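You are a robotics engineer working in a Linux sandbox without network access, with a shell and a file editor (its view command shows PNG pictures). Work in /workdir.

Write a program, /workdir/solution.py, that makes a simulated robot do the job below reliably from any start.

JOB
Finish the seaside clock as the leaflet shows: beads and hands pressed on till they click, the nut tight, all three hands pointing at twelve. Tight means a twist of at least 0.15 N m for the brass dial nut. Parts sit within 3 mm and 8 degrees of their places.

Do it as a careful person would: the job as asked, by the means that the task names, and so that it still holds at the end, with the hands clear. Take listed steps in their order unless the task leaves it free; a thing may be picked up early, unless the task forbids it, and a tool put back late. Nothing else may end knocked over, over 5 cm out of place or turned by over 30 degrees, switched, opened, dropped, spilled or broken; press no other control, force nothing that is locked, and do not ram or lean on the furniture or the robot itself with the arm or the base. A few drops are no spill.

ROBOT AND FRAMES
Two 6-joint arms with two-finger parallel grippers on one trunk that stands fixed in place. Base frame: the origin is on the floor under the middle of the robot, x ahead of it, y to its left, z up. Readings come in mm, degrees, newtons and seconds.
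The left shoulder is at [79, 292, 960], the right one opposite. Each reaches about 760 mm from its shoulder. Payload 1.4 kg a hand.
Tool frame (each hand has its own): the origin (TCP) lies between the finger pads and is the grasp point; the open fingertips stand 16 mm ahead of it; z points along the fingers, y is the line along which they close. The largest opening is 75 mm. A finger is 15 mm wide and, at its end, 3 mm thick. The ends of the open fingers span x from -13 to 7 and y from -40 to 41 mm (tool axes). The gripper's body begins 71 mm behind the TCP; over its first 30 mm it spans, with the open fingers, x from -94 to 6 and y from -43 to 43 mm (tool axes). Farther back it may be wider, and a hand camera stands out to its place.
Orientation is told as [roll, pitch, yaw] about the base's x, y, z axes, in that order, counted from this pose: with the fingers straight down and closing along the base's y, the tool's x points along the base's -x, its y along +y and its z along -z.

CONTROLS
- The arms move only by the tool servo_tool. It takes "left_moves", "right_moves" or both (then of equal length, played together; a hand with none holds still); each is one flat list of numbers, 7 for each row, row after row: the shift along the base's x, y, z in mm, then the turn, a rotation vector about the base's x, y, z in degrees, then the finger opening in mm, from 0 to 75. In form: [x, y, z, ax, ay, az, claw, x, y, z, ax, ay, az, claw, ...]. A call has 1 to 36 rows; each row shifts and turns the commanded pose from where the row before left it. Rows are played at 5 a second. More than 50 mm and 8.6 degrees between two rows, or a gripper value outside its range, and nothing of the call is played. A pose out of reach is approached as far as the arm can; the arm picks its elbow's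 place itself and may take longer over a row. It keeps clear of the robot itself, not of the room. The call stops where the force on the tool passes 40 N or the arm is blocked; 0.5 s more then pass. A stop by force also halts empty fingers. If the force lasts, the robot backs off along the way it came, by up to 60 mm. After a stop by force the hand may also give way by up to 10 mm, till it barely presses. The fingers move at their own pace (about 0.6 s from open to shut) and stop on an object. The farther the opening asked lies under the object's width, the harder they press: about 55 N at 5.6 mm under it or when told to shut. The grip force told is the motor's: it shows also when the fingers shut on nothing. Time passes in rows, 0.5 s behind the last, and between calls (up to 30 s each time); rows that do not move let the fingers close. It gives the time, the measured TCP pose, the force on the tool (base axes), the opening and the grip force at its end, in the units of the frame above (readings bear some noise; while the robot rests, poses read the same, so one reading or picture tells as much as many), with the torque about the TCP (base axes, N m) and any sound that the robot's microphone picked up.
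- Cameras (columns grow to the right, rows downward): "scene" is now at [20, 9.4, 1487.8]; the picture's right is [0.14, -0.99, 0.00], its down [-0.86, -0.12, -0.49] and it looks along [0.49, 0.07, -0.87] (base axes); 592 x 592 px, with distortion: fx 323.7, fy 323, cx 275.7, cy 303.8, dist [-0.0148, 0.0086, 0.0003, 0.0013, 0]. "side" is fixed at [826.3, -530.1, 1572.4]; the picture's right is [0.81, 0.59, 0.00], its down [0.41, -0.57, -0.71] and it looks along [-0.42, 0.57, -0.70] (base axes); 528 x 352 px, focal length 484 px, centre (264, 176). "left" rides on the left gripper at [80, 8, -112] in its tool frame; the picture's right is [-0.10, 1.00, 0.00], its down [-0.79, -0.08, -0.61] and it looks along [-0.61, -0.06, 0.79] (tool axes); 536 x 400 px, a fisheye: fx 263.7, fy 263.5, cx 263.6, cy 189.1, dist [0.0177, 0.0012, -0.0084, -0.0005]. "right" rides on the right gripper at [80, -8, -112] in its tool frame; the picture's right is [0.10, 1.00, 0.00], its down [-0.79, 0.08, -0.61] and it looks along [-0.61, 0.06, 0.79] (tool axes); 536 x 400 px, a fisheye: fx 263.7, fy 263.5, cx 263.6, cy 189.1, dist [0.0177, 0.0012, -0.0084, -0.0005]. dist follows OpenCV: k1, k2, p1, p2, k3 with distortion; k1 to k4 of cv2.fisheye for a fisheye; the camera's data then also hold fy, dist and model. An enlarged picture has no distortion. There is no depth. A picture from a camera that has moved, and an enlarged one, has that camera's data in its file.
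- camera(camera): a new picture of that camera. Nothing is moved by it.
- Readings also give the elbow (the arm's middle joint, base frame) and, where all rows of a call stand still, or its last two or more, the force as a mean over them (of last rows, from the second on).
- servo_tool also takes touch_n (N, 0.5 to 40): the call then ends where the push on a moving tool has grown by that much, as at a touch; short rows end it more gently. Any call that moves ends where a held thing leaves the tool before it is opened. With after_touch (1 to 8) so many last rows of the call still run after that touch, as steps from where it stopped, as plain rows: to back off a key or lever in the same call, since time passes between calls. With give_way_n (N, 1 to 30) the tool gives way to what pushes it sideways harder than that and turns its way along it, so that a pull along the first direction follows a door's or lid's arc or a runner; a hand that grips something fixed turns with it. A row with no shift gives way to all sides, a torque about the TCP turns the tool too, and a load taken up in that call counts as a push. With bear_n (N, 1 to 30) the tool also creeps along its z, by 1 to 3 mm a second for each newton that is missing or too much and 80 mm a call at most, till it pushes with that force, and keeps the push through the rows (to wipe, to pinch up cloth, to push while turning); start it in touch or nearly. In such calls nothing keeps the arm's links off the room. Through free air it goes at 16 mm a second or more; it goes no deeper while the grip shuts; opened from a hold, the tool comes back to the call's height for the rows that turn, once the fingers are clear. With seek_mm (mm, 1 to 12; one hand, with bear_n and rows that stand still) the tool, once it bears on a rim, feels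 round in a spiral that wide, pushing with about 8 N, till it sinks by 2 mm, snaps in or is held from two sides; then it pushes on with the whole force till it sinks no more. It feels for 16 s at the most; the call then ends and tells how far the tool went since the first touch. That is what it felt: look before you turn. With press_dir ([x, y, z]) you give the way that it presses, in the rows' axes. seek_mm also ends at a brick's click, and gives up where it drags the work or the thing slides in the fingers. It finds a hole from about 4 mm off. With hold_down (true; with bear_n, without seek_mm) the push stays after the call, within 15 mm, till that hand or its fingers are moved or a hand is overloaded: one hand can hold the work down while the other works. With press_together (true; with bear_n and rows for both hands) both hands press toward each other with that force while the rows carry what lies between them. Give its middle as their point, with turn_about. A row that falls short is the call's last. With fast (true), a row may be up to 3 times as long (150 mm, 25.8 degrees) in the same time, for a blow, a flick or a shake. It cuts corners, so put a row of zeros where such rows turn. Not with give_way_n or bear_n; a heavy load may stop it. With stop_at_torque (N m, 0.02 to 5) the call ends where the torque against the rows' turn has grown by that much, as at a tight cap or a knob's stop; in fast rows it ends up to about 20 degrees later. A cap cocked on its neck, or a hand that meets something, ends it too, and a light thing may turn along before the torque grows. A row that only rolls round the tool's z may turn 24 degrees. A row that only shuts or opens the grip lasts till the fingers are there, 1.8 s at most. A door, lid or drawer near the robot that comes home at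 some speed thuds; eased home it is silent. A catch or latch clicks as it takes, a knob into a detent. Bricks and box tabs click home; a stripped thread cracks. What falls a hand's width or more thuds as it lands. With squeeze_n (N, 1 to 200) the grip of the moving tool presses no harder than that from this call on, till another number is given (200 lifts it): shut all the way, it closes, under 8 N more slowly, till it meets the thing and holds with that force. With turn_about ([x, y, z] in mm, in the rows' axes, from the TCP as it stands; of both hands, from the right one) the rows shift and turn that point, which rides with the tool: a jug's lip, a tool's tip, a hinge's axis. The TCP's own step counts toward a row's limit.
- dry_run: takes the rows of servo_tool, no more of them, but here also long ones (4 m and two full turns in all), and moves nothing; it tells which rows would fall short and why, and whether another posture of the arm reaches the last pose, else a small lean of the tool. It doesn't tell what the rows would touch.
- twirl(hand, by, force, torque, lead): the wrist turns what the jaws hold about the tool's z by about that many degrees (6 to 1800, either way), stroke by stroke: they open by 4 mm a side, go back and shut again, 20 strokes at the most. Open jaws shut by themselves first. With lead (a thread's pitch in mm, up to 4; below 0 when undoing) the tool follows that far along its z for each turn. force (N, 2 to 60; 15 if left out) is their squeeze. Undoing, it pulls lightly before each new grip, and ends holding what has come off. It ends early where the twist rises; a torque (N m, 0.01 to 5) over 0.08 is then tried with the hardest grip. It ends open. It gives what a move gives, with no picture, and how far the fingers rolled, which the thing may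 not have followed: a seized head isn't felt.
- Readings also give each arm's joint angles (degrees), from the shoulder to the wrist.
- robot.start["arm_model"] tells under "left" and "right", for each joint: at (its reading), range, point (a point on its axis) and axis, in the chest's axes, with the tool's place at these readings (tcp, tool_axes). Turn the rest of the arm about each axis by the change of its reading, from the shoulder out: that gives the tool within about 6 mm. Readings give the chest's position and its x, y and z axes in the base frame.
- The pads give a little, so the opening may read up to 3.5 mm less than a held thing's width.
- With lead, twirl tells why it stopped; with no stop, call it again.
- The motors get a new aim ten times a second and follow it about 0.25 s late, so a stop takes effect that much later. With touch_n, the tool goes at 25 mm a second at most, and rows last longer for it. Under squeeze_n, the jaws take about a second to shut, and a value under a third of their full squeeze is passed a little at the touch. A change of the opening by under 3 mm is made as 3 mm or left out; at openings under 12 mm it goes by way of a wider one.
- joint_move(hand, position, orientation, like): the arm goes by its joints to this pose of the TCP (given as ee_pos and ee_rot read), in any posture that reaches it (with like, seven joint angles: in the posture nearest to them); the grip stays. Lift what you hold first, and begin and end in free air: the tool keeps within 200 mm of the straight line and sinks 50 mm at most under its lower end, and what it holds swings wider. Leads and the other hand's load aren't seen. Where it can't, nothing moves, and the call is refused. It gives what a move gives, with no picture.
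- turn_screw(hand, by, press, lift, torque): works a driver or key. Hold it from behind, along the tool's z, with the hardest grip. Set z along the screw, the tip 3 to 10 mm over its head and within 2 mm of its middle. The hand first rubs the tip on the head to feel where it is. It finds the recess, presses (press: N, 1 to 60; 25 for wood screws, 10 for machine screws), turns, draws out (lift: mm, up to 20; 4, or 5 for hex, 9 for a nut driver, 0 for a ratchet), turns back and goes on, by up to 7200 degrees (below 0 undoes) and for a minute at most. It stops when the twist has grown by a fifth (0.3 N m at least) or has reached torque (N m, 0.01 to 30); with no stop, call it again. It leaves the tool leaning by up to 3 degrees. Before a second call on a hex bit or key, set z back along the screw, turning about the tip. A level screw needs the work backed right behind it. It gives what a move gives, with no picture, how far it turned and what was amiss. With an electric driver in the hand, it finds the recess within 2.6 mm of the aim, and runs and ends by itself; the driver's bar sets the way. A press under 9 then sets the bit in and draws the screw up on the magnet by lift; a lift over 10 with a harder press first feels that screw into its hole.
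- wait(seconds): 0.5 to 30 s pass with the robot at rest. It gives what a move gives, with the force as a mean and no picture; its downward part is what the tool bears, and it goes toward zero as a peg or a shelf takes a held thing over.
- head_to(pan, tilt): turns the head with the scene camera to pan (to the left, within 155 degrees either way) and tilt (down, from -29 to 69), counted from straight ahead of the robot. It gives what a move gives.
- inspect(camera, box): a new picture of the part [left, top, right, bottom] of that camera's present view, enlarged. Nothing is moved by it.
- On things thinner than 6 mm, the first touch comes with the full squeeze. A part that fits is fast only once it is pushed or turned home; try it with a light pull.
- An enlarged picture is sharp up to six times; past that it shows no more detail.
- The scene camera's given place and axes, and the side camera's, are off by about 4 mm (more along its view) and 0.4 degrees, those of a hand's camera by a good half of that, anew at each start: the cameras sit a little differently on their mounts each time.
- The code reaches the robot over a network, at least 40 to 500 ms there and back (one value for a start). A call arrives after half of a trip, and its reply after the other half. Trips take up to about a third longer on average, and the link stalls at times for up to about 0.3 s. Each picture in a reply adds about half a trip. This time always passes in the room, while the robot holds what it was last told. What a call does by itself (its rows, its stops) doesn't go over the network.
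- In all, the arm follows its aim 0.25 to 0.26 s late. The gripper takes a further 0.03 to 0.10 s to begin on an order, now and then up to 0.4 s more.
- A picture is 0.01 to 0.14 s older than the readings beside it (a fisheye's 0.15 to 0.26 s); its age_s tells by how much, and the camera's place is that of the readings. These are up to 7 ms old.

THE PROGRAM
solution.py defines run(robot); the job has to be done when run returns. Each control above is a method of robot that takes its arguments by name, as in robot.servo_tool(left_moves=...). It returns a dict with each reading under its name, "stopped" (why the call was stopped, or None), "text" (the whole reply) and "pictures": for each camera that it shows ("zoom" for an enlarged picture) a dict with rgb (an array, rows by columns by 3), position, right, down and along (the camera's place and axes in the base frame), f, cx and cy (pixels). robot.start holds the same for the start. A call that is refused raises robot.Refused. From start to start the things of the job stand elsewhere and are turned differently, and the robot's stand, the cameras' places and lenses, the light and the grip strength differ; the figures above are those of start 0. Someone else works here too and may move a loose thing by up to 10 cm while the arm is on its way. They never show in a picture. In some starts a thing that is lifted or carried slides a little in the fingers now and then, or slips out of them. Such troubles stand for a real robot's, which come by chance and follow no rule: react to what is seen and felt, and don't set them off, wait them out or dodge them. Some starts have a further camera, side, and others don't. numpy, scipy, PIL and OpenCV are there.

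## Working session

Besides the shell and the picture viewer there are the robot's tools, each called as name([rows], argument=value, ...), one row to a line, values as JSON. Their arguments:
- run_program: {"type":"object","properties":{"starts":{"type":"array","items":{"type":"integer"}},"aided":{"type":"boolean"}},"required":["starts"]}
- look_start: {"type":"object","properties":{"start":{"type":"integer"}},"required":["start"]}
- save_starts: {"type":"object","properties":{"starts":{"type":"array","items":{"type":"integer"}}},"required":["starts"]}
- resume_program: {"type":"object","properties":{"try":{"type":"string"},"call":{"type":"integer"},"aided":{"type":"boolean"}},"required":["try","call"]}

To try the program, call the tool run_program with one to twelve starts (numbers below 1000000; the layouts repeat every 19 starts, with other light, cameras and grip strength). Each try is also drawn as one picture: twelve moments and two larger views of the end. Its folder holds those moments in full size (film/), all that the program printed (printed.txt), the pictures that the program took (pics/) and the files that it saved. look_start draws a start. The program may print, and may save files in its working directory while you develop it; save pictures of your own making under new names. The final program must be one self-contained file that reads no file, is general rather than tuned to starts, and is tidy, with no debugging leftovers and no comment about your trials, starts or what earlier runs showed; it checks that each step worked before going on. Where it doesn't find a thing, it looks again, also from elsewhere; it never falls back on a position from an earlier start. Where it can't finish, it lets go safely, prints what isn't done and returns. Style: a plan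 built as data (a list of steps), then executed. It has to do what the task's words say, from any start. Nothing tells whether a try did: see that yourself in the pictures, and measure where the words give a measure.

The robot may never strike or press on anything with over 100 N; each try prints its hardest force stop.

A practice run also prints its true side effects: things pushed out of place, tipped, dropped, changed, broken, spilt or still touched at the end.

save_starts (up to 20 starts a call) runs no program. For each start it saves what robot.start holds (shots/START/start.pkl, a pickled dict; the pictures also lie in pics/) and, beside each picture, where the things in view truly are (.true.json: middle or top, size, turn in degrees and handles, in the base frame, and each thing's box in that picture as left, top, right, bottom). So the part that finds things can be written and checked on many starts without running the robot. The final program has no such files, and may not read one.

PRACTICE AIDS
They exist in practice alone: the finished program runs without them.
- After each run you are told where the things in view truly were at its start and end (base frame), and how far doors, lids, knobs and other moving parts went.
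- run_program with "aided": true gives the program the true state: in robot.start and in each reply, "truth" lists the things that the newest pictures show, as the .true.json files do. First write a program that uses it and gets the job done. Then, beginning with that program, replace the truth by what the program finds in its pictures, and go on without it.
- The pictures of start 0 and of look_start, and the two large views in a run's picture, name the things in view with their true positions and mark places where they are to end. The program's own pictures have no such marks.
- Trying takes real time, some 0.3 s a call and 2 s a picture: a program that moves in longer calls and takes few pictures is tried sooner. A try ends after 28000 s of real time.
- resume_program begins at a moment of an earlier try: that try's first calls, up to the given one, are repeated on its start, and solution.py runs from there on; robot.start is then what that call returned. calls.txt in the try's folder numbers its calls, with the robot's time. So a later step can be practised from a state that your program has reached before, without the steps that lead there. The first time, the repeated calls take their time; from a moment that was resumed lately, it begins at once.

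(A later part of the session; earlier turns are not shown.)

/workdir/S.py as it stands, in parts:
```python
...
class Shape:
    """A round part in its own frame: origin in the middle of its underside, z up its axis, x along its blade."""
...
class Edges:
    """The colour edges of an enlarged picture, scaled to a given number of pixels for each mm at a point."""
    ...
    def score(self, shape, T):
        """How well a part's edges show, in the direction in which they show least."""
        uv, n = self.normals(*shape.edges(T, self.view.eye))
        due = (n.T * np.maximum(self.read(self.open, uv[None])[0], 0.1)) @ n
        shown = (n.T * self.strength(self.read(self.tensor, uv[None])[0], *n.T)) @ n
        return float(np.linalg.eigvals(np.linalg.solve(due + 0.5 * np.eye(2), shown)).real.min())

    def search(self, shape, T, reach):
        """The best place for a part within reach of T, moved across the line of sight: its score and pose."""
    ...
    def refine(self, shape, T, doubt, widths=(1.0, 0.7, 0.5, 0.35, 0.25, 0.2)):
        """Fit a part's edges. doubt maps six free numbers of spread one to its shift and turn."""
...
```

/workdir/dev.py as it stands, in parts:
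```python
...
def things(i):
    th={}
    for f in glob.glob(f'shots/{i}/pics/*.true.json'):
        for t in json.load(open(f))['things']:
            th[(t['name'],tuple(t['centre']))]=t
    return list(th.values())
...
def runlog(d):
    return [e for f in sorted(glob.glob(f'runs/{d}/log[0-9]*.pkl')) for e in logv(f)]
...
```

```bash
cd /workdir && cat src/x_exp.py exp_run.py dev.py v.py t4.py; ls runs; du -sh runs; df -h /workdir | tail -1
```

```text
# ---- dev logging
import pickle,time,traceback,json
np.set_printoptions(suppress=True,linewidth=220,precision=1)
LOG=[];OUT=open('log.txt','w');J=[None];NC=[0];DEPTH=[0]
def say(*a): print(' '*DEPTH[0]+' '.join(str(x) for x in a),file=OUT,flush=True)
def keep(tag,v,**k):
    LOG.append(dict(tag=tag,n=NC[0],view=dict(v.__dict__,rgb=cv2.imencode('.jpg',np.ascontiguousarray(v.rgb),[1,93,cv2.IMWRITE_JPEG_SAMPLING_FACTOR,cv2.IMWRITE_JPEG_SAMPLING_FACTOR_444])[1]),**k))
def dump():
    for k in range(0,len(LOG),250): pickle.dump(LOG[k:k+250],open('log%d.pkl'%(k//250),'wb'))
def ps(p):
    if p is None: return 'None'
    return '%s s%.2f lean%.0f hd%.0f %s'%(p.kind.name,p.score,lean_of(p),heading_of(p.T[:3,2] if p.kind.shape.round else p.T[:3,0]),p.T[:3,3])
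def hook(cls,name,after=None,before=None):
    f=getattr(cls,name) if cls else globals()[name]
    def g(*a,**k):
        b=before(*a,**k) if before else None
        DEPTH[0]+=1
        try: r=f(*a,**k)
        finally: DEPTH[0]-=1
        if after: after(r,b,*a,**k)
        return r
    if cls: setattr(cls,name,g)
    else: globals()[name]=g
def _call(r,b,link,c,**k):
    NC[0]+=1
    if r.get('heard'): say('HEARD',r['heard'])
    if r.get('stopped'): say('STOPPED',r['stopped'])
hook(Link,'call',_call)
hook(Arm,'look',lambda r,b,a,*x:keep('look',r,tool=a.tool,hand=a.hand))
hook(Job,'scene_view',lambda r,b,j,p,rad:keep('tile',r,P=p,frame=j.bench.frame,dial=j.dial.T))
hook(Arm,'sight',lambda r,b,a,d,*x,**k:say('sight',len(LOG)-1,r,difference(a.tool,b[0]),'' if d.T is b[1] else 'DIAL MOVED %s'%difference(d.T,b[1])),lambda a,d,*x,**k:(a.tool,d.T))
hook(Arm,'settle',lambda r,b,a,g,p,**k:say('settle',r,NC[0]-b,apply(a.tool,p)-apply(g,p)),lambda *a,**k:NC[0])
def _refit(r,b,j,p,doubt,reach):
    for e in LOG[b:]: e.update(kind=r.kind.name,T=r.T,T0=p.T)
    say('refit',b,'%.2f'%r.score,difference(r.T,p.T),'tool',(inverse(j.arm.tool)@r.T)[:3,3],'w',j.arm.opening)
hook(Job,'refit',_refit,lambda *a:len(LOG))
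def _exam(r,b,j,p):
    LOG[-1].update(kind=(r or p).kind.name,T=(r or p).T,T0=p.T,frame=j.bench.frame,dial=j.dial.T); say('examine',len(LOG)-1,ps(p),'->',ps(r))
hook(Job,'examine',_exam)
def _press(r,b,a,p,F,**k):
    j=J[0]; say('press',F,apply(inverse(j.dial.T),apply(a.tool,p))-j.step.post.foot,a.link.readings.get(a.hand+'_mean force'))
hook(Arm,'press',_press)
hook(Job,'on_post',lambda r,b,j,s:say('on_post',None if r is None else difference(inverse(j.dial.T)@r.T,s.pose)))
hook(Job,'find',lambda r,b,j,s:say('find',ps(r)))
hook(Bench,'note',lambda r,b,be,parts,eye,sure=False:say('note',' '.join('%s%.2f%s'%(p.kind.name[0],p.score,'' if lean_of(p)<10 else '/%d'%lean_of(p)) for p in be.loose)) if len(parts)!=1 else 0)
hook(None,'way_to_fetch',lambda r,b,*a:say('way',r[0].arm.hand,'cost %.1f'%r[0].cost,'hd %.0f tilt %d pinch %s'%tuple(r[0].grip),'direct' if r[0].goal is not None else 'RELAY to '+r[1].hand,'%.1fs'%(time.process_time()-b)),lambda *a:time.process_time())
for n in ('put_down','thread','click','screw','recover','peer_at'):
    if hasattr(Job,n): hook(Job,n,None,lambda j,*a,n=n:say(n.upper(),'call',NC[0]))
def state(j,k):
    st=dict(k=k,arms=[{x:y for x,y in a.__dict__.items() if x!='link'} for a in j.arms],arm=j.arms.index(j.arm) if j.arm else None,dial=j.dial.T,scene=j.scene,err=j.scene_error,frame=j.bench.frame,
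      loose=[(KINDS.index(p.kind),p.T,p.score) for p in j.bench.loose],fitted=[(KINDS.index(p.kind),p.T,p.score) for p in j.bench.fitted])
    pickle.dump(st,open('state%d.pkl'%NC[0],'wb'))
hook(Arm,'correct',lambda r,b,a,sh:say('correct',sh[2].round(1)) if sh[2] else 0)
hook(Job,'calibrate',lambda r,b,j:say('errors',j.arm.hand,j.arm.errors,'dial',j.dial.centre))
SIGHTS=[]
hook(Arm,'learn',lambda r,b,a,T:(SIGHTS.append((a.hand,a.links.copy(),T,a.lead.copy())),pickle.dump(SIGHTS,open('sights.pkl','wb'))))

def run(robot):
  try:
    j=J[0]=Job(robot); j.step=None; j.prepare()
    for k,step in enumerate(PLAN[12:]):
        j.step=step; say('=====',step,'call',NC[0],'t',j.link.readings['time_s']); j.carry_out(step)
    j.use(None)
  except Exception: say(traceback.format_exc()); print('FAILED',j.step,traceback.format_exc()[-200:])
  finally: dump()
import json,pickle,glob,os
import numpy as np, cv2
from PIL import Image
from scipy.spatial.transform import Rotation as Rot
def load(p):
    d=json.load(open(p+'.json'))
    for k in ('position','right','down','along','dist'):
        if k in d: d[k]=np.array(d[k],float)
    d['rgb']=np.array(Image.open(p+'.png').convert('RGB'))
    return d
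def ray(d,u,v):
    r=(u-d['cx'])/d['f']*d['right']+(v-d['cy'])/d['f']*d['down']+d['along']
    return r/np.linalg.norm(r)
def onz(d,u,v,z):
    r=ray(d,u,v); return d['position']+r*(z-d['position'][2])/r[2]
def tri(obs):
    A=np.zeros((3,3));b=np.zeros(3)
    for d,u,v in obs:
        r=ray(d,u,v);P=np.eye(3)-np.outer(r,r);A+=P;b+=P@d['position']
    return np.linalg.solve(A,b)
def things(i):
    th={}
    for f in glob.glob(f'shots/{i}/pics/*.true.json'):
        for t in json.load(open(f))['things']:
            th[(t['name'],tuple(t['centre']))]=t
    return list(th.values())
def start(i): return pickle.load(open(f'shots/{i}/start.pkl','rb'))
def R2(a):
    a=np.radians(a);return np.array([[np.cos(a),-np.sin(a)],[np.sin(a),np.cos(a)]])
def und(d,u,v):
    K=np.array([[d['f'],0,d['cx']],[0,d.get('fy',d['f']),d['cy']],[0,0,1]])
    p=cv2.undistortPoints(np.array([[[u,v]]],float),K,d['dist'])[0,0]
    return p[0]*d['f']+d['cx'],p[1]*d['f']+d['cy']
def board(i):
    t={x['name']:x for x in things(i%19)}
    a=t['hour hand']['yaw']+90
    return np.array(t['minute hand']['centre'][:2])-R2(a)@(R2(-8)@(np.array([402,381])-[413.5,151.4])),a
def proj(d,P):
    M=np.array([d['right'],d['down'],d['along']]);X=(np.atleast_2d(P)-d['position'])@M.T
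    K=np.array([[d['f'],0,d['cx']],[0,d.get('fy',d['f']),d['cy']],[0,0,1]])
    return cv2.projectPoints(X,np.zeros(3),np.zeros(3),K,d.get('dist',np.zeros(5)))[0][:,0]
def logv(path):
    import S
    L=pickle.load(open(path,'rb'))
    for e in L:
        if 'view' in e:
            v=S.View.__new__(S.View); v.blinds=[]; v.__dict__.update(e['view']); e['v']=v
            if v.rgb.ndim<3: v.rgb=cv2.imdecode(v.rgb,1)
    return L
def grid(ims,out,cols=4,size=400):
    ims=[cv2.resize(np.ascontiguousarray(i),(size,int(size*i.shape[0]/i.shape[1])),interpolation=cv2.INTER_AREA) for i in ims]
    h=max(i.shape[0] for i in ims); rows=(len(ims)+cols-1)//cols
    W=np.zeros((rows*h,cols*size,3),np.uint8)
    for k,i in enumerate(ims): W[(k//cols)*h:(k//cols)*h+i.shape[0],(k%cols)*size:(k%cols+1)*size]=i
    Image.fromarray(W).save(out)

def overlay(v,shape,T,col=(0,255,0),crop=None,scale=1):
    im=cv2.resize(v.rgb,None,fx=scale,fy=scale,interpolation=cv2.INTER_CUBIC) if scale!=1 else v.rgb.copy()
    im=np.ascontiguousarray(im)
    P,_=shape.edges(T,v.eye,72); uv=(v.project(P)+.5)*scale-.5
    for u in uv: cv2.circle(im,tuple(np.rint(u*8).astype(int).tolist()),8,col,-1,cv2.LINE_AA,3)
    if crop:
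        c=np.rint((uv.max(0)+uv.min(0))/2).astype(int); r=int(crop*np.ptp(uv,axis=0).max()/2)
        im=cv2.copyMakeBorder(im,r,r,r,r,cv2.BORDER_CONSTANT); c=np.clip(c,0,[im.shape[1]-2*r,im.shape[0]-2*r]); im=im[c[1]:c[1]+2*r,c[0]:c[0]+2*r]
    return im
def shape_of(e):
    import S
    sh=S.Shape.__new__(S.Shape); sh.__dict__.update(e['shape']); return sh
def dial_pics(d):
    f=sorted(glob.glob(d+'/pics/*.png'))
    k=f.index([x for x in f if 'scene' in x and not os.path.basename(x).startswith('000')][0])
    return load(f[k][:-4]),load(f[k+1][:-4])
def runlog(d):
    return [e for f in sorted(glob.glob(f'runs/{d}/log[0-9]*.pkl')) for e in logv(f)]
def kind_of(n):
    import S
    return [k for k in S.KINDS if k.name==n][0]
from dev import *
import sys
ims=[]; size=330; cols=4
for a in sys.argv[1:]:
    if a.startswith('s='): size=int(a[2:]); cols=1400//size
    elif '_' in a: L=runlog(a)
    else:
        raw=a.endswith('r'); e=L[int(a.rstrip('r'))]; v=e['v']
        im=overlay(v,kind_of(e['kind']).shape,e['T']) if 'kind' in e and not raw else v.rgb.copy()
        if not raw:
            for o in v.blinds: cv2.polylines(im,[cv2.convexHull(np.rint(o).astype(np.int32))],True,(255,0,255),1)
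        cv2.putText(im,a,(5,25),0,.8,(255,255,0),2); ims.append(im)
grid(ims,'pics/g.png',min(cols,len(ims)),size)
from dev import *
from S import *
import time,sys
class R: pass
for i in map(int,sys.argv[1:]):
    r=R(); r.start=start(i); link=Link(r); arms=[Arm(link,h) for h in HANDS]
    c,a=board(i); d=Dial.__new__(Dial); d.T=pose([*c,DIAL_Z],turn([0,0,a])); b=Bench(d)
    P=[]
    for t in things(i):
        for k in KINDS[:6]:
            if k.name.split()[0] in t['name'].split() and ('bead' in k.name)==('bead' in t['name']):
                ax=turn([0,0,90 if t['tilt']==88 else a])@turn([0,-t['tilt'],0]); p=np.array(t['centre'],float)
                g=b.ground(p) if t['tilt'] in(0,180) else 740
                P.append(Part(k,pinned(np.r_[p[:2],g+k.shape.drop(ax)],k.shape.middle,ax),.8))
    for k,y in zip(KINDS[6:],(296,231,166)): P.append(Part(k,b.frame@pose([-10,y,759]),.8))
    b.note(P); out=[]; t0=time.time()
    for s in PLAN:
        c=[p for p in b.loose if p.kind is s.kind]
        if not c: out.append('MISSING'); continue
        p=min(c,key=lambda p:level_distance(middle_of(p),apply(d.T,s.post.foot))+3*lean_of(p))
        txt=s.kind.name[0]+':'; rc=4
        for n in range(5):
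            try: w,tk=way_to_fetch(arms,b,p,s,rc)
            except Trouble as e: txt+=str(e); break
            txt+='%s%d(%.0f)'%(w.arm.hand[0].upper(),w.grip.tilt,w.cost)+('' if w.grip.pinch is None else 'P%s'%w.grip.pinch); b.forget(p)
            if w.goal is not None: break
            h=as_held(p,w.grip.on(p)); rest=way_to_rest(resting_places(w.arm,b,p,tk),h); ax=rest.grip.axes@h.T[:3,:3]; l=angle_between(ax[:,2],UP)
            tgt=UP if l<60 else -UP if l>120 else unit(ax[:,2]*[1,1,0]); ax=swing(ax[:,2],tgt)@ax
            txt+='>t%d/l%d>'%(round(tool_tilt(rest.grip.axes)),l)
            p=p._replace(T=pinned(rest.goal+UP*p.kind.shape.drop(ax),p.kind.shape.middle,ax)); b.note([p],True); rc*=2
        out.append(txt); b.fitted.append(p._replace(T=s.pose)); b.update()
    print(i,'%.0fs'%(time.time()-t0),' '.join(out))
002_start0
003_start0
004_start0
004_start15
004_start4
005_start0
006_start0
007_start0
007_start4
008_start0
009_start0
010_start0
011_start0
012_start0
013_start0
014_start19
014_start22
014_start24
014_start29
014_start31
014_start37
015_start0
015_start1
015_start3
015_start5
016_start0
016_start5
016_start6
017_start0
018_start0
018_start5
547M	runs
/dev/vda        252G  2.0G   80G   3% /
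```

View /workdir/start0/pics/000_scene.png

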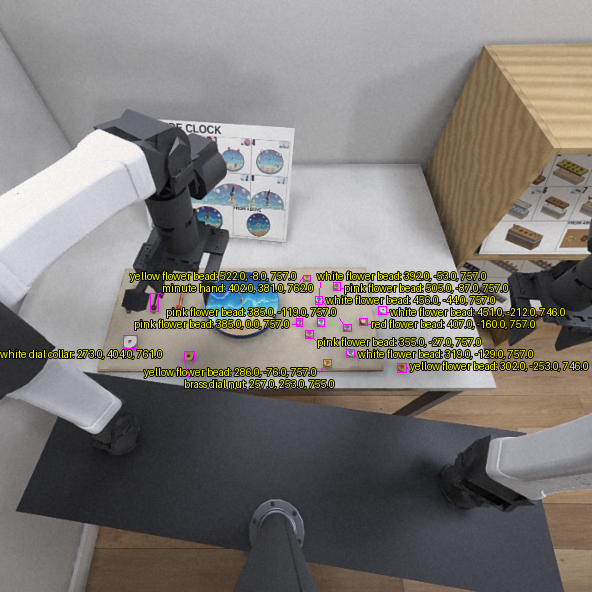

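```bash
cd /workdir && grep -n "=====" runs/018_start5/log.txt; sed -n '/===== the hour/,$p' runs/018_start5/log.txt | cut -c1-200
```

```text
15:===== the collar on the arbor call 43 t 69.3
37:===== the nut on the arbor call 91 t 128.7
257:===== the hour hand on the arbor call 416 t 746.3
303:===== the minute hand on the arbor call 499 t 846.3
336:===== the second hand on the arbor call 550 t 904.1
357:    j.step=step; say('=====',step,'call',NC[0],'t',j.link.readings['time_s']); j.carry_out(step)
===== the hour hand on the arbor call 416 t 746.3
find hour hand s0.47 lean0 hd-1 [542.8 241.9 759. ]
way left cost 3.5 hd -19 tilt 32 pinch None direct 0.4s
 correct 1.9
examine 115 hour hand s0.47 lean0 hd-1 [542.8 241.9 759. ] -> hour hand s0.45 lean0 hd-0 [541.7 243.5 759. ]
settle True 1 [0.  0.3 0.5]
refit 116 0.72 [-0.  -0.4 -0.   0.1  0.1 -0.5] tool [ 6.2 -0.7 18.2] w 26.8
refit 118 0.58 [0.1 0.2 0.  0.1 0.1 5. ] tool [ 6.  -0.1 18. ] w 13.2
THREAD call 428
 sight 120 True [ 1.9  1.2 -0.1 -0.   0.   0.2] 
 refit 121 0.61 [-0.1  0.1  0.   0.2  0.5 -0.5] tool [ 6.  -0.1 17.9] w 13.2
 settle True 3 [ 0.9 -0.3 -0.5]
 sight 123 True [ 0.1 -0.   0.3  0.   0.   0. ] 
 settle True 3 [-0.1  0.2 -1.2]
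 press 3 [ 5.8 -2.9 29.6] [-2.51, 2.06, 3.52]
 sight 124 True [ 0.7 -0.1  1.7 -0.1 -0.2 -0.1] 
 refit 125 0.67 [-0.2  0.1  0.1  0.4  0.5  0. ] tool [ 6.2 -0.  17.8] w 13.2
 press 0 [ 8.  -3.7 33.4] [-1.98, 1.8, -0.35]
 settle True 1 [-0.4  0.4  0.2]
 sight 127 True [-0.6  0.2 -1.7  0.1  0.2 -0. ] 
 settle True 10 [-0.2 -0.2 -1.1]
 press 3 [-0.5 -0.2 14.7] [-2.18, 2.18, 1.89]
 sight 128 True [ 0.7  0.2  0.6 -0.1 -0.1  0.1] 
 refit 129 0.49 [-0.1 -0.   0.   0.3 -0.6  1.5] tool [ 5.6 -0.2 18.7] w 13.2
 press 0 [ 1.  -0.4 18. ] [-4.2, 3.83, -0.25]
CLICK call 467
  sight 131 True [-0.5  0.1 -0.6  0.1  0.1 -0.1] 
  refit 133 0.58 [-0.2 -0.   0.3  0.8  3.3  3.4] tool [ 7.1 -0.1 19.6] w 25.2
 on_post [-0.2 -0.1  1.3  0.7  3.3  3.4]
 settle True 5 [0.5 0.8 0.2]
  sight 135 True [ 0.2  0.9 -0.8  0.1  0.1  0.1] 
  refit 137 0.55 [-0.2 -0.2  0.6 -0.5  2.4 -0.5] tool [ 6.1 -0.5 17.6] w 25.2
 on_post [-0.2 -0.2  1.2 -0.5  2.4 -0.5]
 settle True 0 [ 0.1  0.3 -0. ]
 press 6 [-2.6 -0.4 12.8] [-2.28, 1.54, 6.23]
 press 9 [-3.2 -0.7 11.4] [-0.24, -0.35, 10.57]
 press 12 [-5.  -0.2  9.2] [-2.26, 1.48, 11.97]
  HEARD snap
 press 16 [-6.  -0.5  6.8] [-1.31, 0.54, 15.77]
 press 0 [-1.3 -1.3 13.4] [-3.96, 2.83, 0.15]
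  sight 139 True [ 1.   0.3  1.4 -0.1 -0.1  0.1] 
  refit 141 0.58 [-0.1 -0.1 -0.4  0.3  0.1  1. ] tool [ 5.3  0.4 17.7] w 25.2
 on_post [-0.1 -0.1 -0.6  0.3  0.2  1. ]
 sight 143 True [-0.4 -0.1 -1.1 -0.   0.1 -0.1] 
 refit 145 0.56 [-0.1 -0.1 -0.5  0.4 -0.4 -3.5] tool [13.7  1.4 33. ] w 25.2
on_post [-0.1 -0.1 -0.7  0.4 -0.4 -3.5]
===== the minute hand on the arbor call 499 t 846.3
find minute hand s0.47 lean0 hd-1 [542.1 176.9 759. ]
way left cost 3.4 hd -19 tilt 32 pinch None direct 0.4s
 correct 2.7
examine 147 minute hand s0.47 lean0 hd-1 [542.1 176.9 759. ] -> minute hand s0.40 lean0 hd0 [542. 178. 759.]
settle True 2 [-0.1 -0.1 -0.7]
refit 148 0.66 [ 1.2 -1.1  0.2  0.  -0.  -0.5] tool [ 4.3 -0.5 17.8] w 25.2
refit 150 0.53 [ 0.1  0.2  0.1  0.  -0.   2. ] tool [ 4.1 -0.3 17.7] w 12.0
THREAD call 511
 sight 152 True [ 0.9  0.2 -0.5 -0.1 -0.   0.2] 
 refit 153 0.59 [-0.2  0.2  0.2 -0.1  0.4 -0.5] tool [ 4.2 -0.2 17.4] w 12.0
 settle True 2 [-0.6  0.2 -0.2]
 sight 155 True [-0.1 -0.1 -0.1  0.   0.1 -0.1] 
 settle True 3 [0.  0.3 0.6]
 press 3 [ 0.2 -0.6 20. ] [-3.13, 2.93, 3.23]
 sight 156 True [ 0.6  0.3  1.3 -0.1 -0.2  0.1] 
 refit 157 0.34 [-0.2 -0.1  0.   0.3 -0.7  0.5] tool [ 4.3 -0.4 17.3] w 12.0
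 press 0 [ 1.9 -0.7 22.4] [-2.24, 2.09, 0.28]
CLICK call 529
  sight 159 True [-0.4  0.1 -1.   0.1  0.2 -0. ] 
  refit 161 0.53 [-0.2 -0.   0.4  0.7  3.8  1.9] tool [ 4.6 -0.2 15.2] w 24.0
 on_post [-0.2 -0.   1.4  0.6  3.8  1.9]
 settle True 3 [-0.3  0.  -0.8]
 press 6 [-1.7  0.3 19.6] [-2.69, 1.97, 5.8]
  HEARD snap
 press 9 [-2.6  0.6 17.1] [-3.76, 2.8, 8.51]
 press 0 [-0.9  0.2 20.4] [-8.01, 7.21, -0.07]
  sight 163 True [ 0.3  0.2 -0.1 -0.  -0.  -0.1] 
  refit 165 0.61 [-0.1 -0.2  0.6  0.2 -0.1  1. ] tool [ 6.2 -0.3 19.5] w 24.0
 on_post [-0.1 -0.2 -0.4  0.2 -0.1  1. ]
 sight 167 True [ 0.1 -0.1 -0.6  0.   0.1 -0. ] 
 refit 169 0.66 [-0.1 -0.1  0.1  0.1 -0.1  1.5] tool [15.2 -0.9 37.7] w 24.0
on_post [-0.1 -0.1 -0.5  0.1 -0.1  1.5]
===== the second hand on the arbor call 550 t 904.1
find second hand s0.68 lean0 hd0 [541.4 111.8 759. ]
way left cost 3.5 hd -18 tilt 32 pinch None direct 0.5s
 correct 1.8
examine 171 second hand s0.68 lean0 hd0 [541.4 111.8 759. ] -> second hand s0.57 lean0 hd-0 [541.  112.8 759. ]
settle True 2 [-0.8  0.2 -0.2]
refit 172 0.41 [ 1.  -0.8  0.1 -0.  -0.  -0. ] tool [ 4.1 -0.5 18.5] w 24.0
settle True 1 [-0.4  0.2  0.4]
refit 174 0.41 [ 1.  -0.4  0.1 -0.  -0.   4.5] tool [ 5.  -0.1 18.7] w 24.0
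refit 176 0.26 [ 0.2 -0.6  0.1  0.1 -0.   0. ] tool [ 5.5 -0.4 18.3] w 11.6
THREAD call 565
 sight 178 True [ 1.   0.1 -0.5 -0.   0.   0.1] 
 refit 179 0.41 [-0.1  0.2  0.   1.6 -1.6  0. ] tool [ 5.6 -0.3 18.2] w 11.6
 settle False 4 [ 0.6 -0.5  2.1]
 sight 181 True [-0.5  0.1 -0.5 -0.   0.  -0.1] 
 settle True 10 [-0.1  0.1  1.4]
 press 3 [ 0.8 -0.9 26.8] [1.31, -1.11, 3.58]
 sight 182 True [ 0.4 -0.1  1.3 -0.  -0.1  0.1] 
 refit 183 0.11 [-0.3  0.7 -6.2  2.2 -4.1 -2.5] tool [ 9.4  0.4 23.1] w 11.6
Traceback (most recent call last):
  File "solution.py", line 1791, in run
    j.step=step; say('=====',step,'call',NC[0],'t',j.link.readings['time_s']); j.carry_out(step)
                                                                               ~~~~~~~~~~~^^^^^^
  File "solution.py", line 1722, in carry_out
    self.thread(step)
    ~~~~~~~~~~~^^^^^^
  File "solution.py", line 1747, in g
    try: r=f(*a,**k)
           ~^^^^^^^^
  File "solution.py", line 1636, in thread
    self.check_load()
    ~~~~~~~~~~~~~~~^^
  File "solution.py", line 1535, in check_load
    raise Trouble(f"the {seen.kind.name} is not in the fingers as it was")
<run_path>.Trouble: the second hand is not in the fingers as it was
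```

```bash
cd /workdir && python3 v.py 018_start5 172r 174 179r 183r 142 146 166 170 184r s=450
```

```text
(no output)
```

View /workdir/pics/g.png

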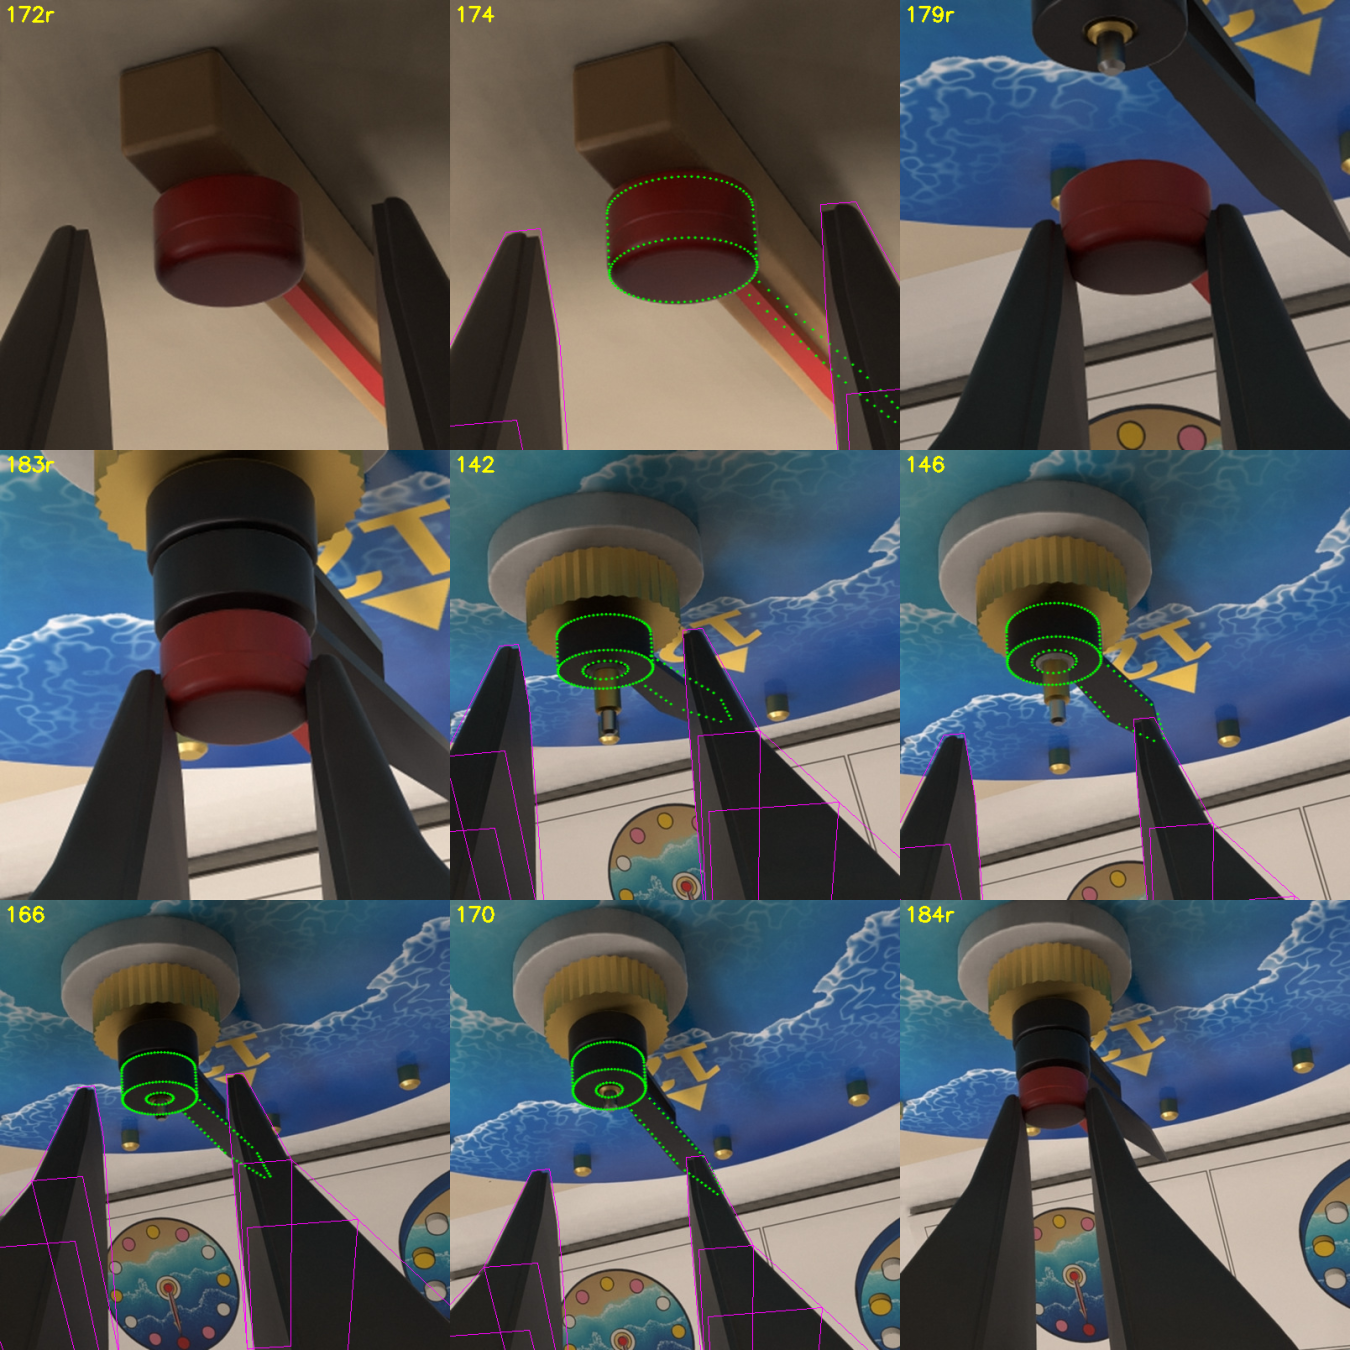

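```bash
cd /workdir && cat > t8.py <<'E'
from dev import *
from S import *
np.set_printoptions(suppress=True,precision=2,linewidth=200)
for t in things(5):
    if 'hand' in t['name'] or 'nut' in t['name']: print({k:t[k] for k in t if k not in('box',)})
L=runlog('018_start5')
for h,c in [(5.7,0),(6.2,0),(6.2,.8),(6.6,.8),(6.6,1.2),(7,.8),(7,1.2),(7,1.6),(7.4,1.2),(7.4,1.6)]:
    sh=Shape(6.38,h,1.7,through=False,chamfer=c); out=[]
    for k in (172,174,176,179,183):
        e=L[k]; T=e['T0'] if k==183 else e['T']
        ed=Edges(e['v'],T[:3,3],8); T2=ed.refine(sh,Edges(e['v'],T[:3,3],3).search(sh,T,2)[1],np.diag([3,3,3,1,1,1]))
        out.append('%.2f %s'%(ed.score(sh,T2),(T2[:3,3]-T[:3,3]).round(1)))
    print(h,c,*out)
E
python3 t8.py; python3 v.py 018_start5 172r 179r s=700; cat runs/018_start5/printed.txt | head -30; ls runs/018_start5
```

```text
{'name': 'brass dial nut', 'centre': [388.0, 51.0, 755.0], 'size': [24.0, 24.0, 8.0], 'yaw': 173.0, 'tilt': 0, 'foot_top_z': [751.0, 759.0]}
{'name': 'hour hand', 'centre': [565.0, 246.0, 762.0], 'size': [15.0, 54.0, 6.0], 'yaw': -90.0, 'tilt': 0, 'foot_top_z': [759.0, 765.0]}
{'name': 'minute hand', 'centre': [575.0, 181.0, 762.0], 'size': [14.0, 73.0, 6.0], 'yaw': -90.0, 'tilt': 0, 'foot_top_z': [759.0, 765.0]}
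5.7 0 0.47 [-1.7  0.6  0.9] 0.40 [-2.2  0.8  1.1] 0.26 [-2.8  1.   1.3] 0.33 [-3.1  1.4  1.5] 0.31 [-3.1  1.5  1.6]
6.2 0 0.58 [-0.7  0.2 -0.1] 0.60 [-1.3  0.5  0.3] 0.41 [-1.2  0.5  0.2] 0.47 [-1.2  0.7  0.2] 0.40 [-1.6  0.9  0.4]
6.2 0.8 0.49 [-1.9  0.7  1.1] 0.48 [-2.7  1.   1.4] 0.37 [-3.1  1.3  1.6] 0.44 [-4.   2.   2.1] 0.42 [-4.3  2.2  2.3]
6.6 0.8 0.56 [-1.4  0.5  0.4] 0.55 [-2.   0.8  0.7] 0.52 [-2.3  1.1  0.9] 0.50 [-2.4  1.3  1. ] 0.49 [-3.   1.7  1.3]
6.6 1.2 0.62 [-2.   0.8  0.9] 0.63 [-2.7  1.   1.2] 0.57 [-3.7  1.7  1.7] 0.55 [-3.5  1.9  1.7] 0.48 [-4.1  2.3  2. ]
7 0.8 0.56 [ 0.3 -0.1 -0.7] 0.56 [-0.4  0.1 -0.4] 0.55 [-0.5  0.4 -0.4] 0.51 [-0.1  0.3 -0.5] 0.46 [-0.7  0.6 -0.2]
7 1.2 0.62 [-0.3  0.1 -0.3] 0.64 [-1.1  0.4  0.1] 0.57 [-1.5  0.8  0.2] 0.55 [-0.9  0.7  0.1] 0.47 [-1.6  1.1  0.4]
7 1.6 0.49 [-1.   0.4  0.3] 0.53 [-1.7  0.6  0.6] 0.39 [-2.2  1.   0.7] 0.38 [-1.5  0.9  0.5] 0.36 [-2.   1.2  0.7]
7.4 1.2 0.58 [ 1.3 -0.5 -1.3] 0.60 [ 0.6 -0.2 -1. ] 0.53 [ 0.6 -0.  -1.1] 0.51 [ 1.5 -0.4 -1.4] 0.40 [ 1.  -0.2 -1.2]
7.4 1.6 0.52 [ 0.3 -0.1 -0.6] 0.54 [-0.4  0.1 -0.3] 0.38 [-0.3  0.2 -0.6] 0.36 [ 0.5 -0.  -0.8] 0.28 [ 0.2  0.1 -0.6]
FAILED the second hand on the arbor ~~~~~~~^^
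  File "solution.py", line 1535, in check_load
    raise Trouble(f"the {seen.kind.name} is not in the fingers as it was")
<run_path>.Trouble: the second hand is not in the fingers as it was

calls.txt
film
film.png
log.txt
log0.pkl
pics
printed.txt
sights.pkl
solution.py
```

View /workdir/pics/g.png

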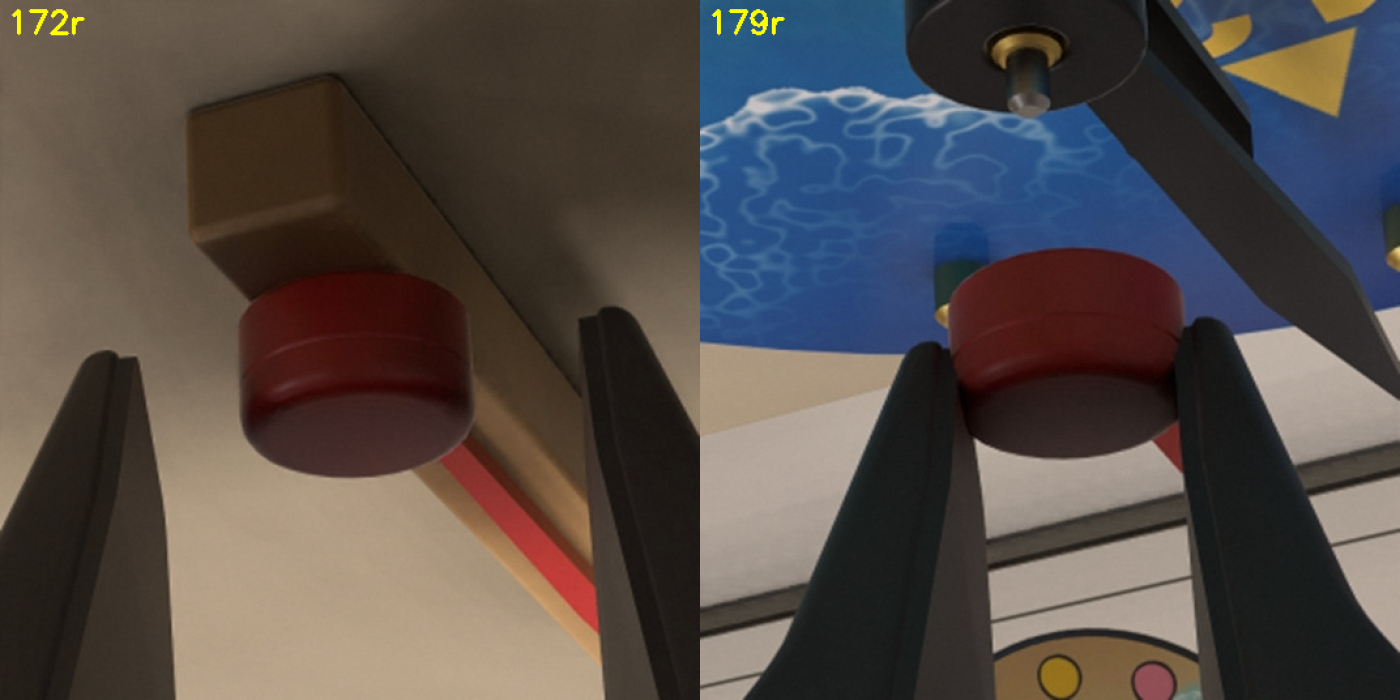

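```bash
cd /workdir && sed -n '37,80p;205,256p' runs/018_start5/log.txt | cut -c1-170; python3 -c "
from dev import *
for i in range(19):
    for t in things(i):
        if 'second' in t['name']: print(i,t['size'],t['foot_top_z']); break
" | head -3
```

```text
===== the nut on the arbor call 91 t 128.7
find nut s0.72 lean0 hd-55 [383.3  47.3 751. ]
way right cost 1.3 hd 47 tilt 20 pinch None direct 1.0s
 correct -0.5
examine 39 nut s0.72 lean0 hd-55 [383.3  47.3 751. ] -> nut s0.58 lean0 hd-57 [384.2  50.  751. ]
settle True 1 [-0.2  0.3 -0.3]
refit 40 0.43 [ 0.2  0.5  0.2  0.1 -0.  -0.1] tool [ 4.1 -0.2 18.3] w 35.2
refit 41 0.46 [ 0.  -0.4  0.1  0.1 -0.  -0. ] tool [ 4.3  0.1 18. ] w 22.4
THREAD call 101
 sight 42 True [-0.3 -0.4 -0.  -0.1  0.1 -0. ] 
 refit 43 0.41 [-0.2 -0.1  0.2  0.1 -0.  -0. ] tool [ 4.4  0.1 17.7] w 22.4
 settle False 4 [2.9 1.5 1.6]
 sight 44 True [ 0.2 -0.3 -0.2 -0.1 -0.   0. ] 
 settle False 10 [ 0.5  0.4 -0.4]
 press 3 [ 0.1 -0.1  9. ] [-1.37, -0.98, 1.64]
 sight 45 True [ 0.9  0.7  0.3  0.  -0.1  0.3] 
 refit 46 0.41 [-0.1 -0.1  0.4  0.1  0.6 -0. ] tool [ 4.4  0.1 17.4] w 22.0
 press 0 [1.1 0.6 9.8] [-6.89, -4.36, -2.13]
SCREW call 126
  sight 47 True [-0.3 -0.1 -0.6 -0.   0.1 -0. ] 
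  refit 49 0.44 [-0.   0.   0.3 -0.3  0.6  0. ] tool [ 5.4  0.  16.3] w 34.0
 on_post [-0.   0.  -0.1 -0.3  0.6  0. ]
 STROKE right Grip(heading=86.74004611002975, tilt=25, pinch=None) 120
  sight 50 True [-0.3 -0.7 -0.4 -0.5 -0.  -0. ] 
  refit 52 0.45 [-0.  -0.   0.8 -0.7  0.   0. ] tool [10.7  1.1 24.7] w 37.2
 on_post [-0.  -0.  -0.  -0.7  0.   0. ]
 settle True 5 [-0.8 -0.2 -0.9]
 press 10 [-1.4 -1.3  7.6] [-0.05, -0.14, 9.76]
 TQ start hd 86.3 [0.04, 0.06, -0.02] [-0.4, 0.2, 10.2] [ 0.1  4.   2.7  1.8 -2.  -0.2] 21.2
 TQ leg hd 26.8 [0.04, -0.27, 0.1] [-3.1, -1.9, 5.4] [ 0.2  2.9  2.2  3.4 -0.7 -0.8] 21.2
 TQ leg hd -32.9 [-0.07, 0.0, 0.06] [-4.2, -2.7, 9.4] [ 0.1  4.9  0.5  3.   0.7 -1. ] 21.2
 press 0 [-1.2 -0.7  9.4] [1.2, 1.01, 0.8]
  sight 53 True [ 0.8  0.1  0.8 -0.  -0.1  0. ] 
  refit 55 0.47 [-0.  -0.   0.6 -0.7  0.1  0. ] tool [ 7.   0.4 20.4] w 33.2
 on_post [-0.  -0.  -0.2 -0.7  0.1  0. ]
 settle False 6 [1.2 1.1 2.9]
 press 10 [-0.8 -0.9  6.9] [0.85, 0.7, 12.67]
 TQ start hd 87.2 [-0.02, -0.07, -0.03] [1.8, 0.7, 14.1] [ 0.   3.9  3.1  1.8 -2.  -0.2] 22.4
 TQ leg hd 27.6 [-0.16, -0.01, 0.07] [0.1, 0.3, 10.0] [ 0.2  3.   2.   4.3 -0.8 -0.5] 22.4
 TQ leg hd -32.4 [0.02, 0.02, 0.07] [-3.7, -3.1, 9.8] [ 0.2  4.6  0.8  3.   0.8 -0.4] 22.4
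 press 0 [ 0.1 -0.3  8.8] [-6.77, -4.36, 0.79]
  sight 56 True [ 0.1 -0.4 -0.3 -0.1  0.  -0.1] 
  refit 58 0.44 [-0.  -0.   0.7 -0.7  0.1  0. ] tool [ 5.8  0.6 17.5] w 34.4
 on_post [-0.  -0.  -0.5 -0.7  0.   0. ]
  refit 100 0.38 [ 0.  -0.1 -0.2 -0.6  0.  -0. ] tool [ 4.7  0.1 20.2] w 34.4
 on_post [ 0.  -0.1 -4.2 -0.6  0.  -0. ]
 settle False 6 [-1.3 -0.2 -1.3]
 press 10 [-1.2 -1.4  3.4] [-3.35, -1.17, 10.68]
 TQ start hd 87.1 [0.07, -0.11, -0.03] [-1.5, 0.4, 10.9] [ 0.1  4.2  2.7  2.2 -2.1 -0.4] 22.4
 TQ leg hd 27.1 [-0.02, -0.03, 0.01] [2.9, 2.2, 8.8] [ 0.3  2.8  2.6  3.7 -0.8 -0.5] 22.4
 TQ leg hd -33.0 [0.0, 0.03, -0.01] [1.9, 1.6, 10.4] [ 0.3  4.3  1.5  2.3  0.6 -0.2] 22.4
 press 0 [-0.5 -0.6  4.9] [-6.06, -3.75, -0.3]
  sight 101 True [ 0.3  0.2 -0.   0.1  0.   0.1] 
  refit 103 0.40 [ 0.  -0.1  0.7 -0.6 -0.1 -0. ] tool [ 9.3 -0.  24.5] w 34.4
 on_post [ 0.  -0.1 -4.5 -0.6 -0.1 -0. ]
 settle True 2 [-0.6 -0.6  0.6]
 press 10 [-0.7 -1.3  3.3] [-0.85, 0.07, 10.9]
 TQ start hd 86.4 [0.04, -0.11, 0.01] [-5.1, -1.6, 10.0] [ 0.1  4.3  2.2  2.4 -1.9 -0.2] 21.2
 TQ leg hd 26.4 [0.03, -0.09, 0.09] [0.7, -0.9, 8.5] [ 0.1  2.9  2.3  3.7 -0.4 -0.2] 21.2
 TQ leg hd -33.4 [-0.02, 0.02, 0.01] [-5.1, -4.6, 10.4] [ 0.   3.9  2.5  1.5  1.  -0.3] 21.2
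 press 0 [-0.6  0.1  5.6] [0.79, 0.89, 1.38]
  sight 104 True [ 0.  -0.1  0.4  0.  -0.1 -0. ] 
  refit 106 0.35 [ 0.  -0.1  0.5 -0.7  0.   0. ] tool [ 8.8  0.6 23.5] w 33.2
 on_post [ 0.  -0.1 -4.7 -0.7 -0.   0. ]
 settle True 3 [0.6 0.8 0.8]
 press 10 [-1.1 -1.4  2.9] [1.28, 0.57, 10.9]
 TQ start hd 85.8 [-0.04, 0.08, 0.01] [3.3, 1.1, 11.5] [ 0.   3.9  3.3  1.9 -2.  -0.4] 22.4
 STOPPED stopped in row 12 (right hand): the torque grew by the amount asked; the commanded pose is now the measured one
 TQ stop hd 54.7 [0.12, 0.0, 0.02] [-2.3, -1.6, 1.0] [0. 0. 0. 0. 0. 0.] 22.4
 TQ rest hd 54.5 [0.05, -0.04, 0.05] [-1.7, -2.0, 0.7] [-0.   0.1 -0.1  0.1  0.1  0.1] 22.4
 sight 107 True [-0.8  1.  -0.1  0.2  0.2  0.2] 
 press 10 [-1.9 -0.6  2.5] [1.85, 0.74, 12.05]
 TQ pressed hd 54.7 [0.02, 0.04, 0.07] [2.4, 0.7, 11.9] [-0.1  4.3  2.7  3.9 -1.2 -0.1] 22.4
 TQ more hd 54.1 [0.02, 0.03, 0.29] [3.9, 0.7, 10.2] [ 0.1  3.4  2.1  3.7 -1.4 -1.7] 22.4
 TQ more hd 52.7 [0.0, 0.05, 0.37] [-3.3, -3.2, 8.3] [-0.   3.4  1.7  3.1 -1.3 -2.3] 22.4
 TQ more hd 50.7 [0.0, 0.06, 0.45] [4.7, 1.6, 9.8] [-0.1  3.4  2.   3.9 -1.2 -2.4] 22.8
 TQ more hd 48.6 [-0.03, -0.05, 0.41] [-2.6, -2.5, 11.4] [-0.1  4.4  1.8  3.6 -1.4 -2.3] 22.8
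 TQ more hd 46.6 [-0.01, -0.03, 0.37] [-1.6, -1.5, 8.2] [ 0.1  3.3  2.1  3.9 -1.3 -2.2] 22.8
 TQ more hd 44.3 [0.03, 0.03, 0.34] [-3.0, -2.9, 10.5] [ 0.1  4.2  2.3  3.3 -1.3 -1.9] 22.8
 TQ more hd 42.0 [0.02, 0.07, 0.29] [4.7, 0.7, 9.7] [ 0.1  3.   2.8  3.5 -1.  -1.6] 22.8
 TQ more hd 40.0 [0.02, 0.07, 0.27] [4.4, 1.1, 9.1] [ 0.1  3.   2.8  3.5 -1.2 -1.6] 22.8
 TQ more hd 37.3 [0.06, -0.05, 0.16] [-1.6, -1.2, 6.8] [ 0.1  3.3  2.1  4.2 -0.8 -0.9] 22.4
 TQ more hd 35.1 [0.02, -0.07, 0.17] [-3.2, -2.4, 10.4] [ 0.   4.2  2.   3.9 -0.6 -0.8] 22.4
 TQ more hd 32.8 [0.01, 0.04, 0.1] [2.3, 1.2, 9.0] [ 0.   3.1  2.6  3.8 -0.7 -0.4] 22.4
 TQ more hd 30.7 [0.02, -0.11, 0.07] [-3.1, -2.3, 5.9] [ 0.2  2.9  1.8  4.1 -0.6 -0.2] 22.0
 TQ more hd 28.6 [0.06, 0.04, -0.01] [3.0, 0.8, 10.2] [ 0.1  3.   2.6  3.6 -0.5 -0.1] 21.6
 TQ more hd 25.9 [0.05, 0.04, -0.04] [-1.4, -1.2, 9.0] [ 0.2  2.8  1.8  3.4 -0.3  0.5] 21.6
 TQ more hd 24.5 [0.06, 0.01, -0.01] [0.7, -0.3, 7.6] [ 0.1  2.9  1.8  3.4 -0.2 -0. ] 21.2
 sight 108 True [ 1.7 -0.4  1.7  0.3 -0.3  0. ] 
 press 0 [0.  0.2 4.8] [-1.69, -0.99, 0.7]
  sight 109 True [-0.9 -0.4 -1.7 -0.1  0.3 -0. ] 
  refit 111 0.37 [-0.  -0.  -0.4 -0.4  0.7  0. ] tool [ 4.7 -0.  17. ] w 33.2
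 on_post [-0.  -0.  -4.8 -0.4  0.7  0. ]
 sight 112 True [-0.1  0.2 -0.6 -0.   0.1  0.1] 
 refit 114 0.39 [-0.  -0.  -0.  -0.4  0.6 -0. ] tool [10.5 -0.4 33.8] w 33.2
on_post [-0.  -0.  -4.8 -0.4  0.6 -0. ]
```

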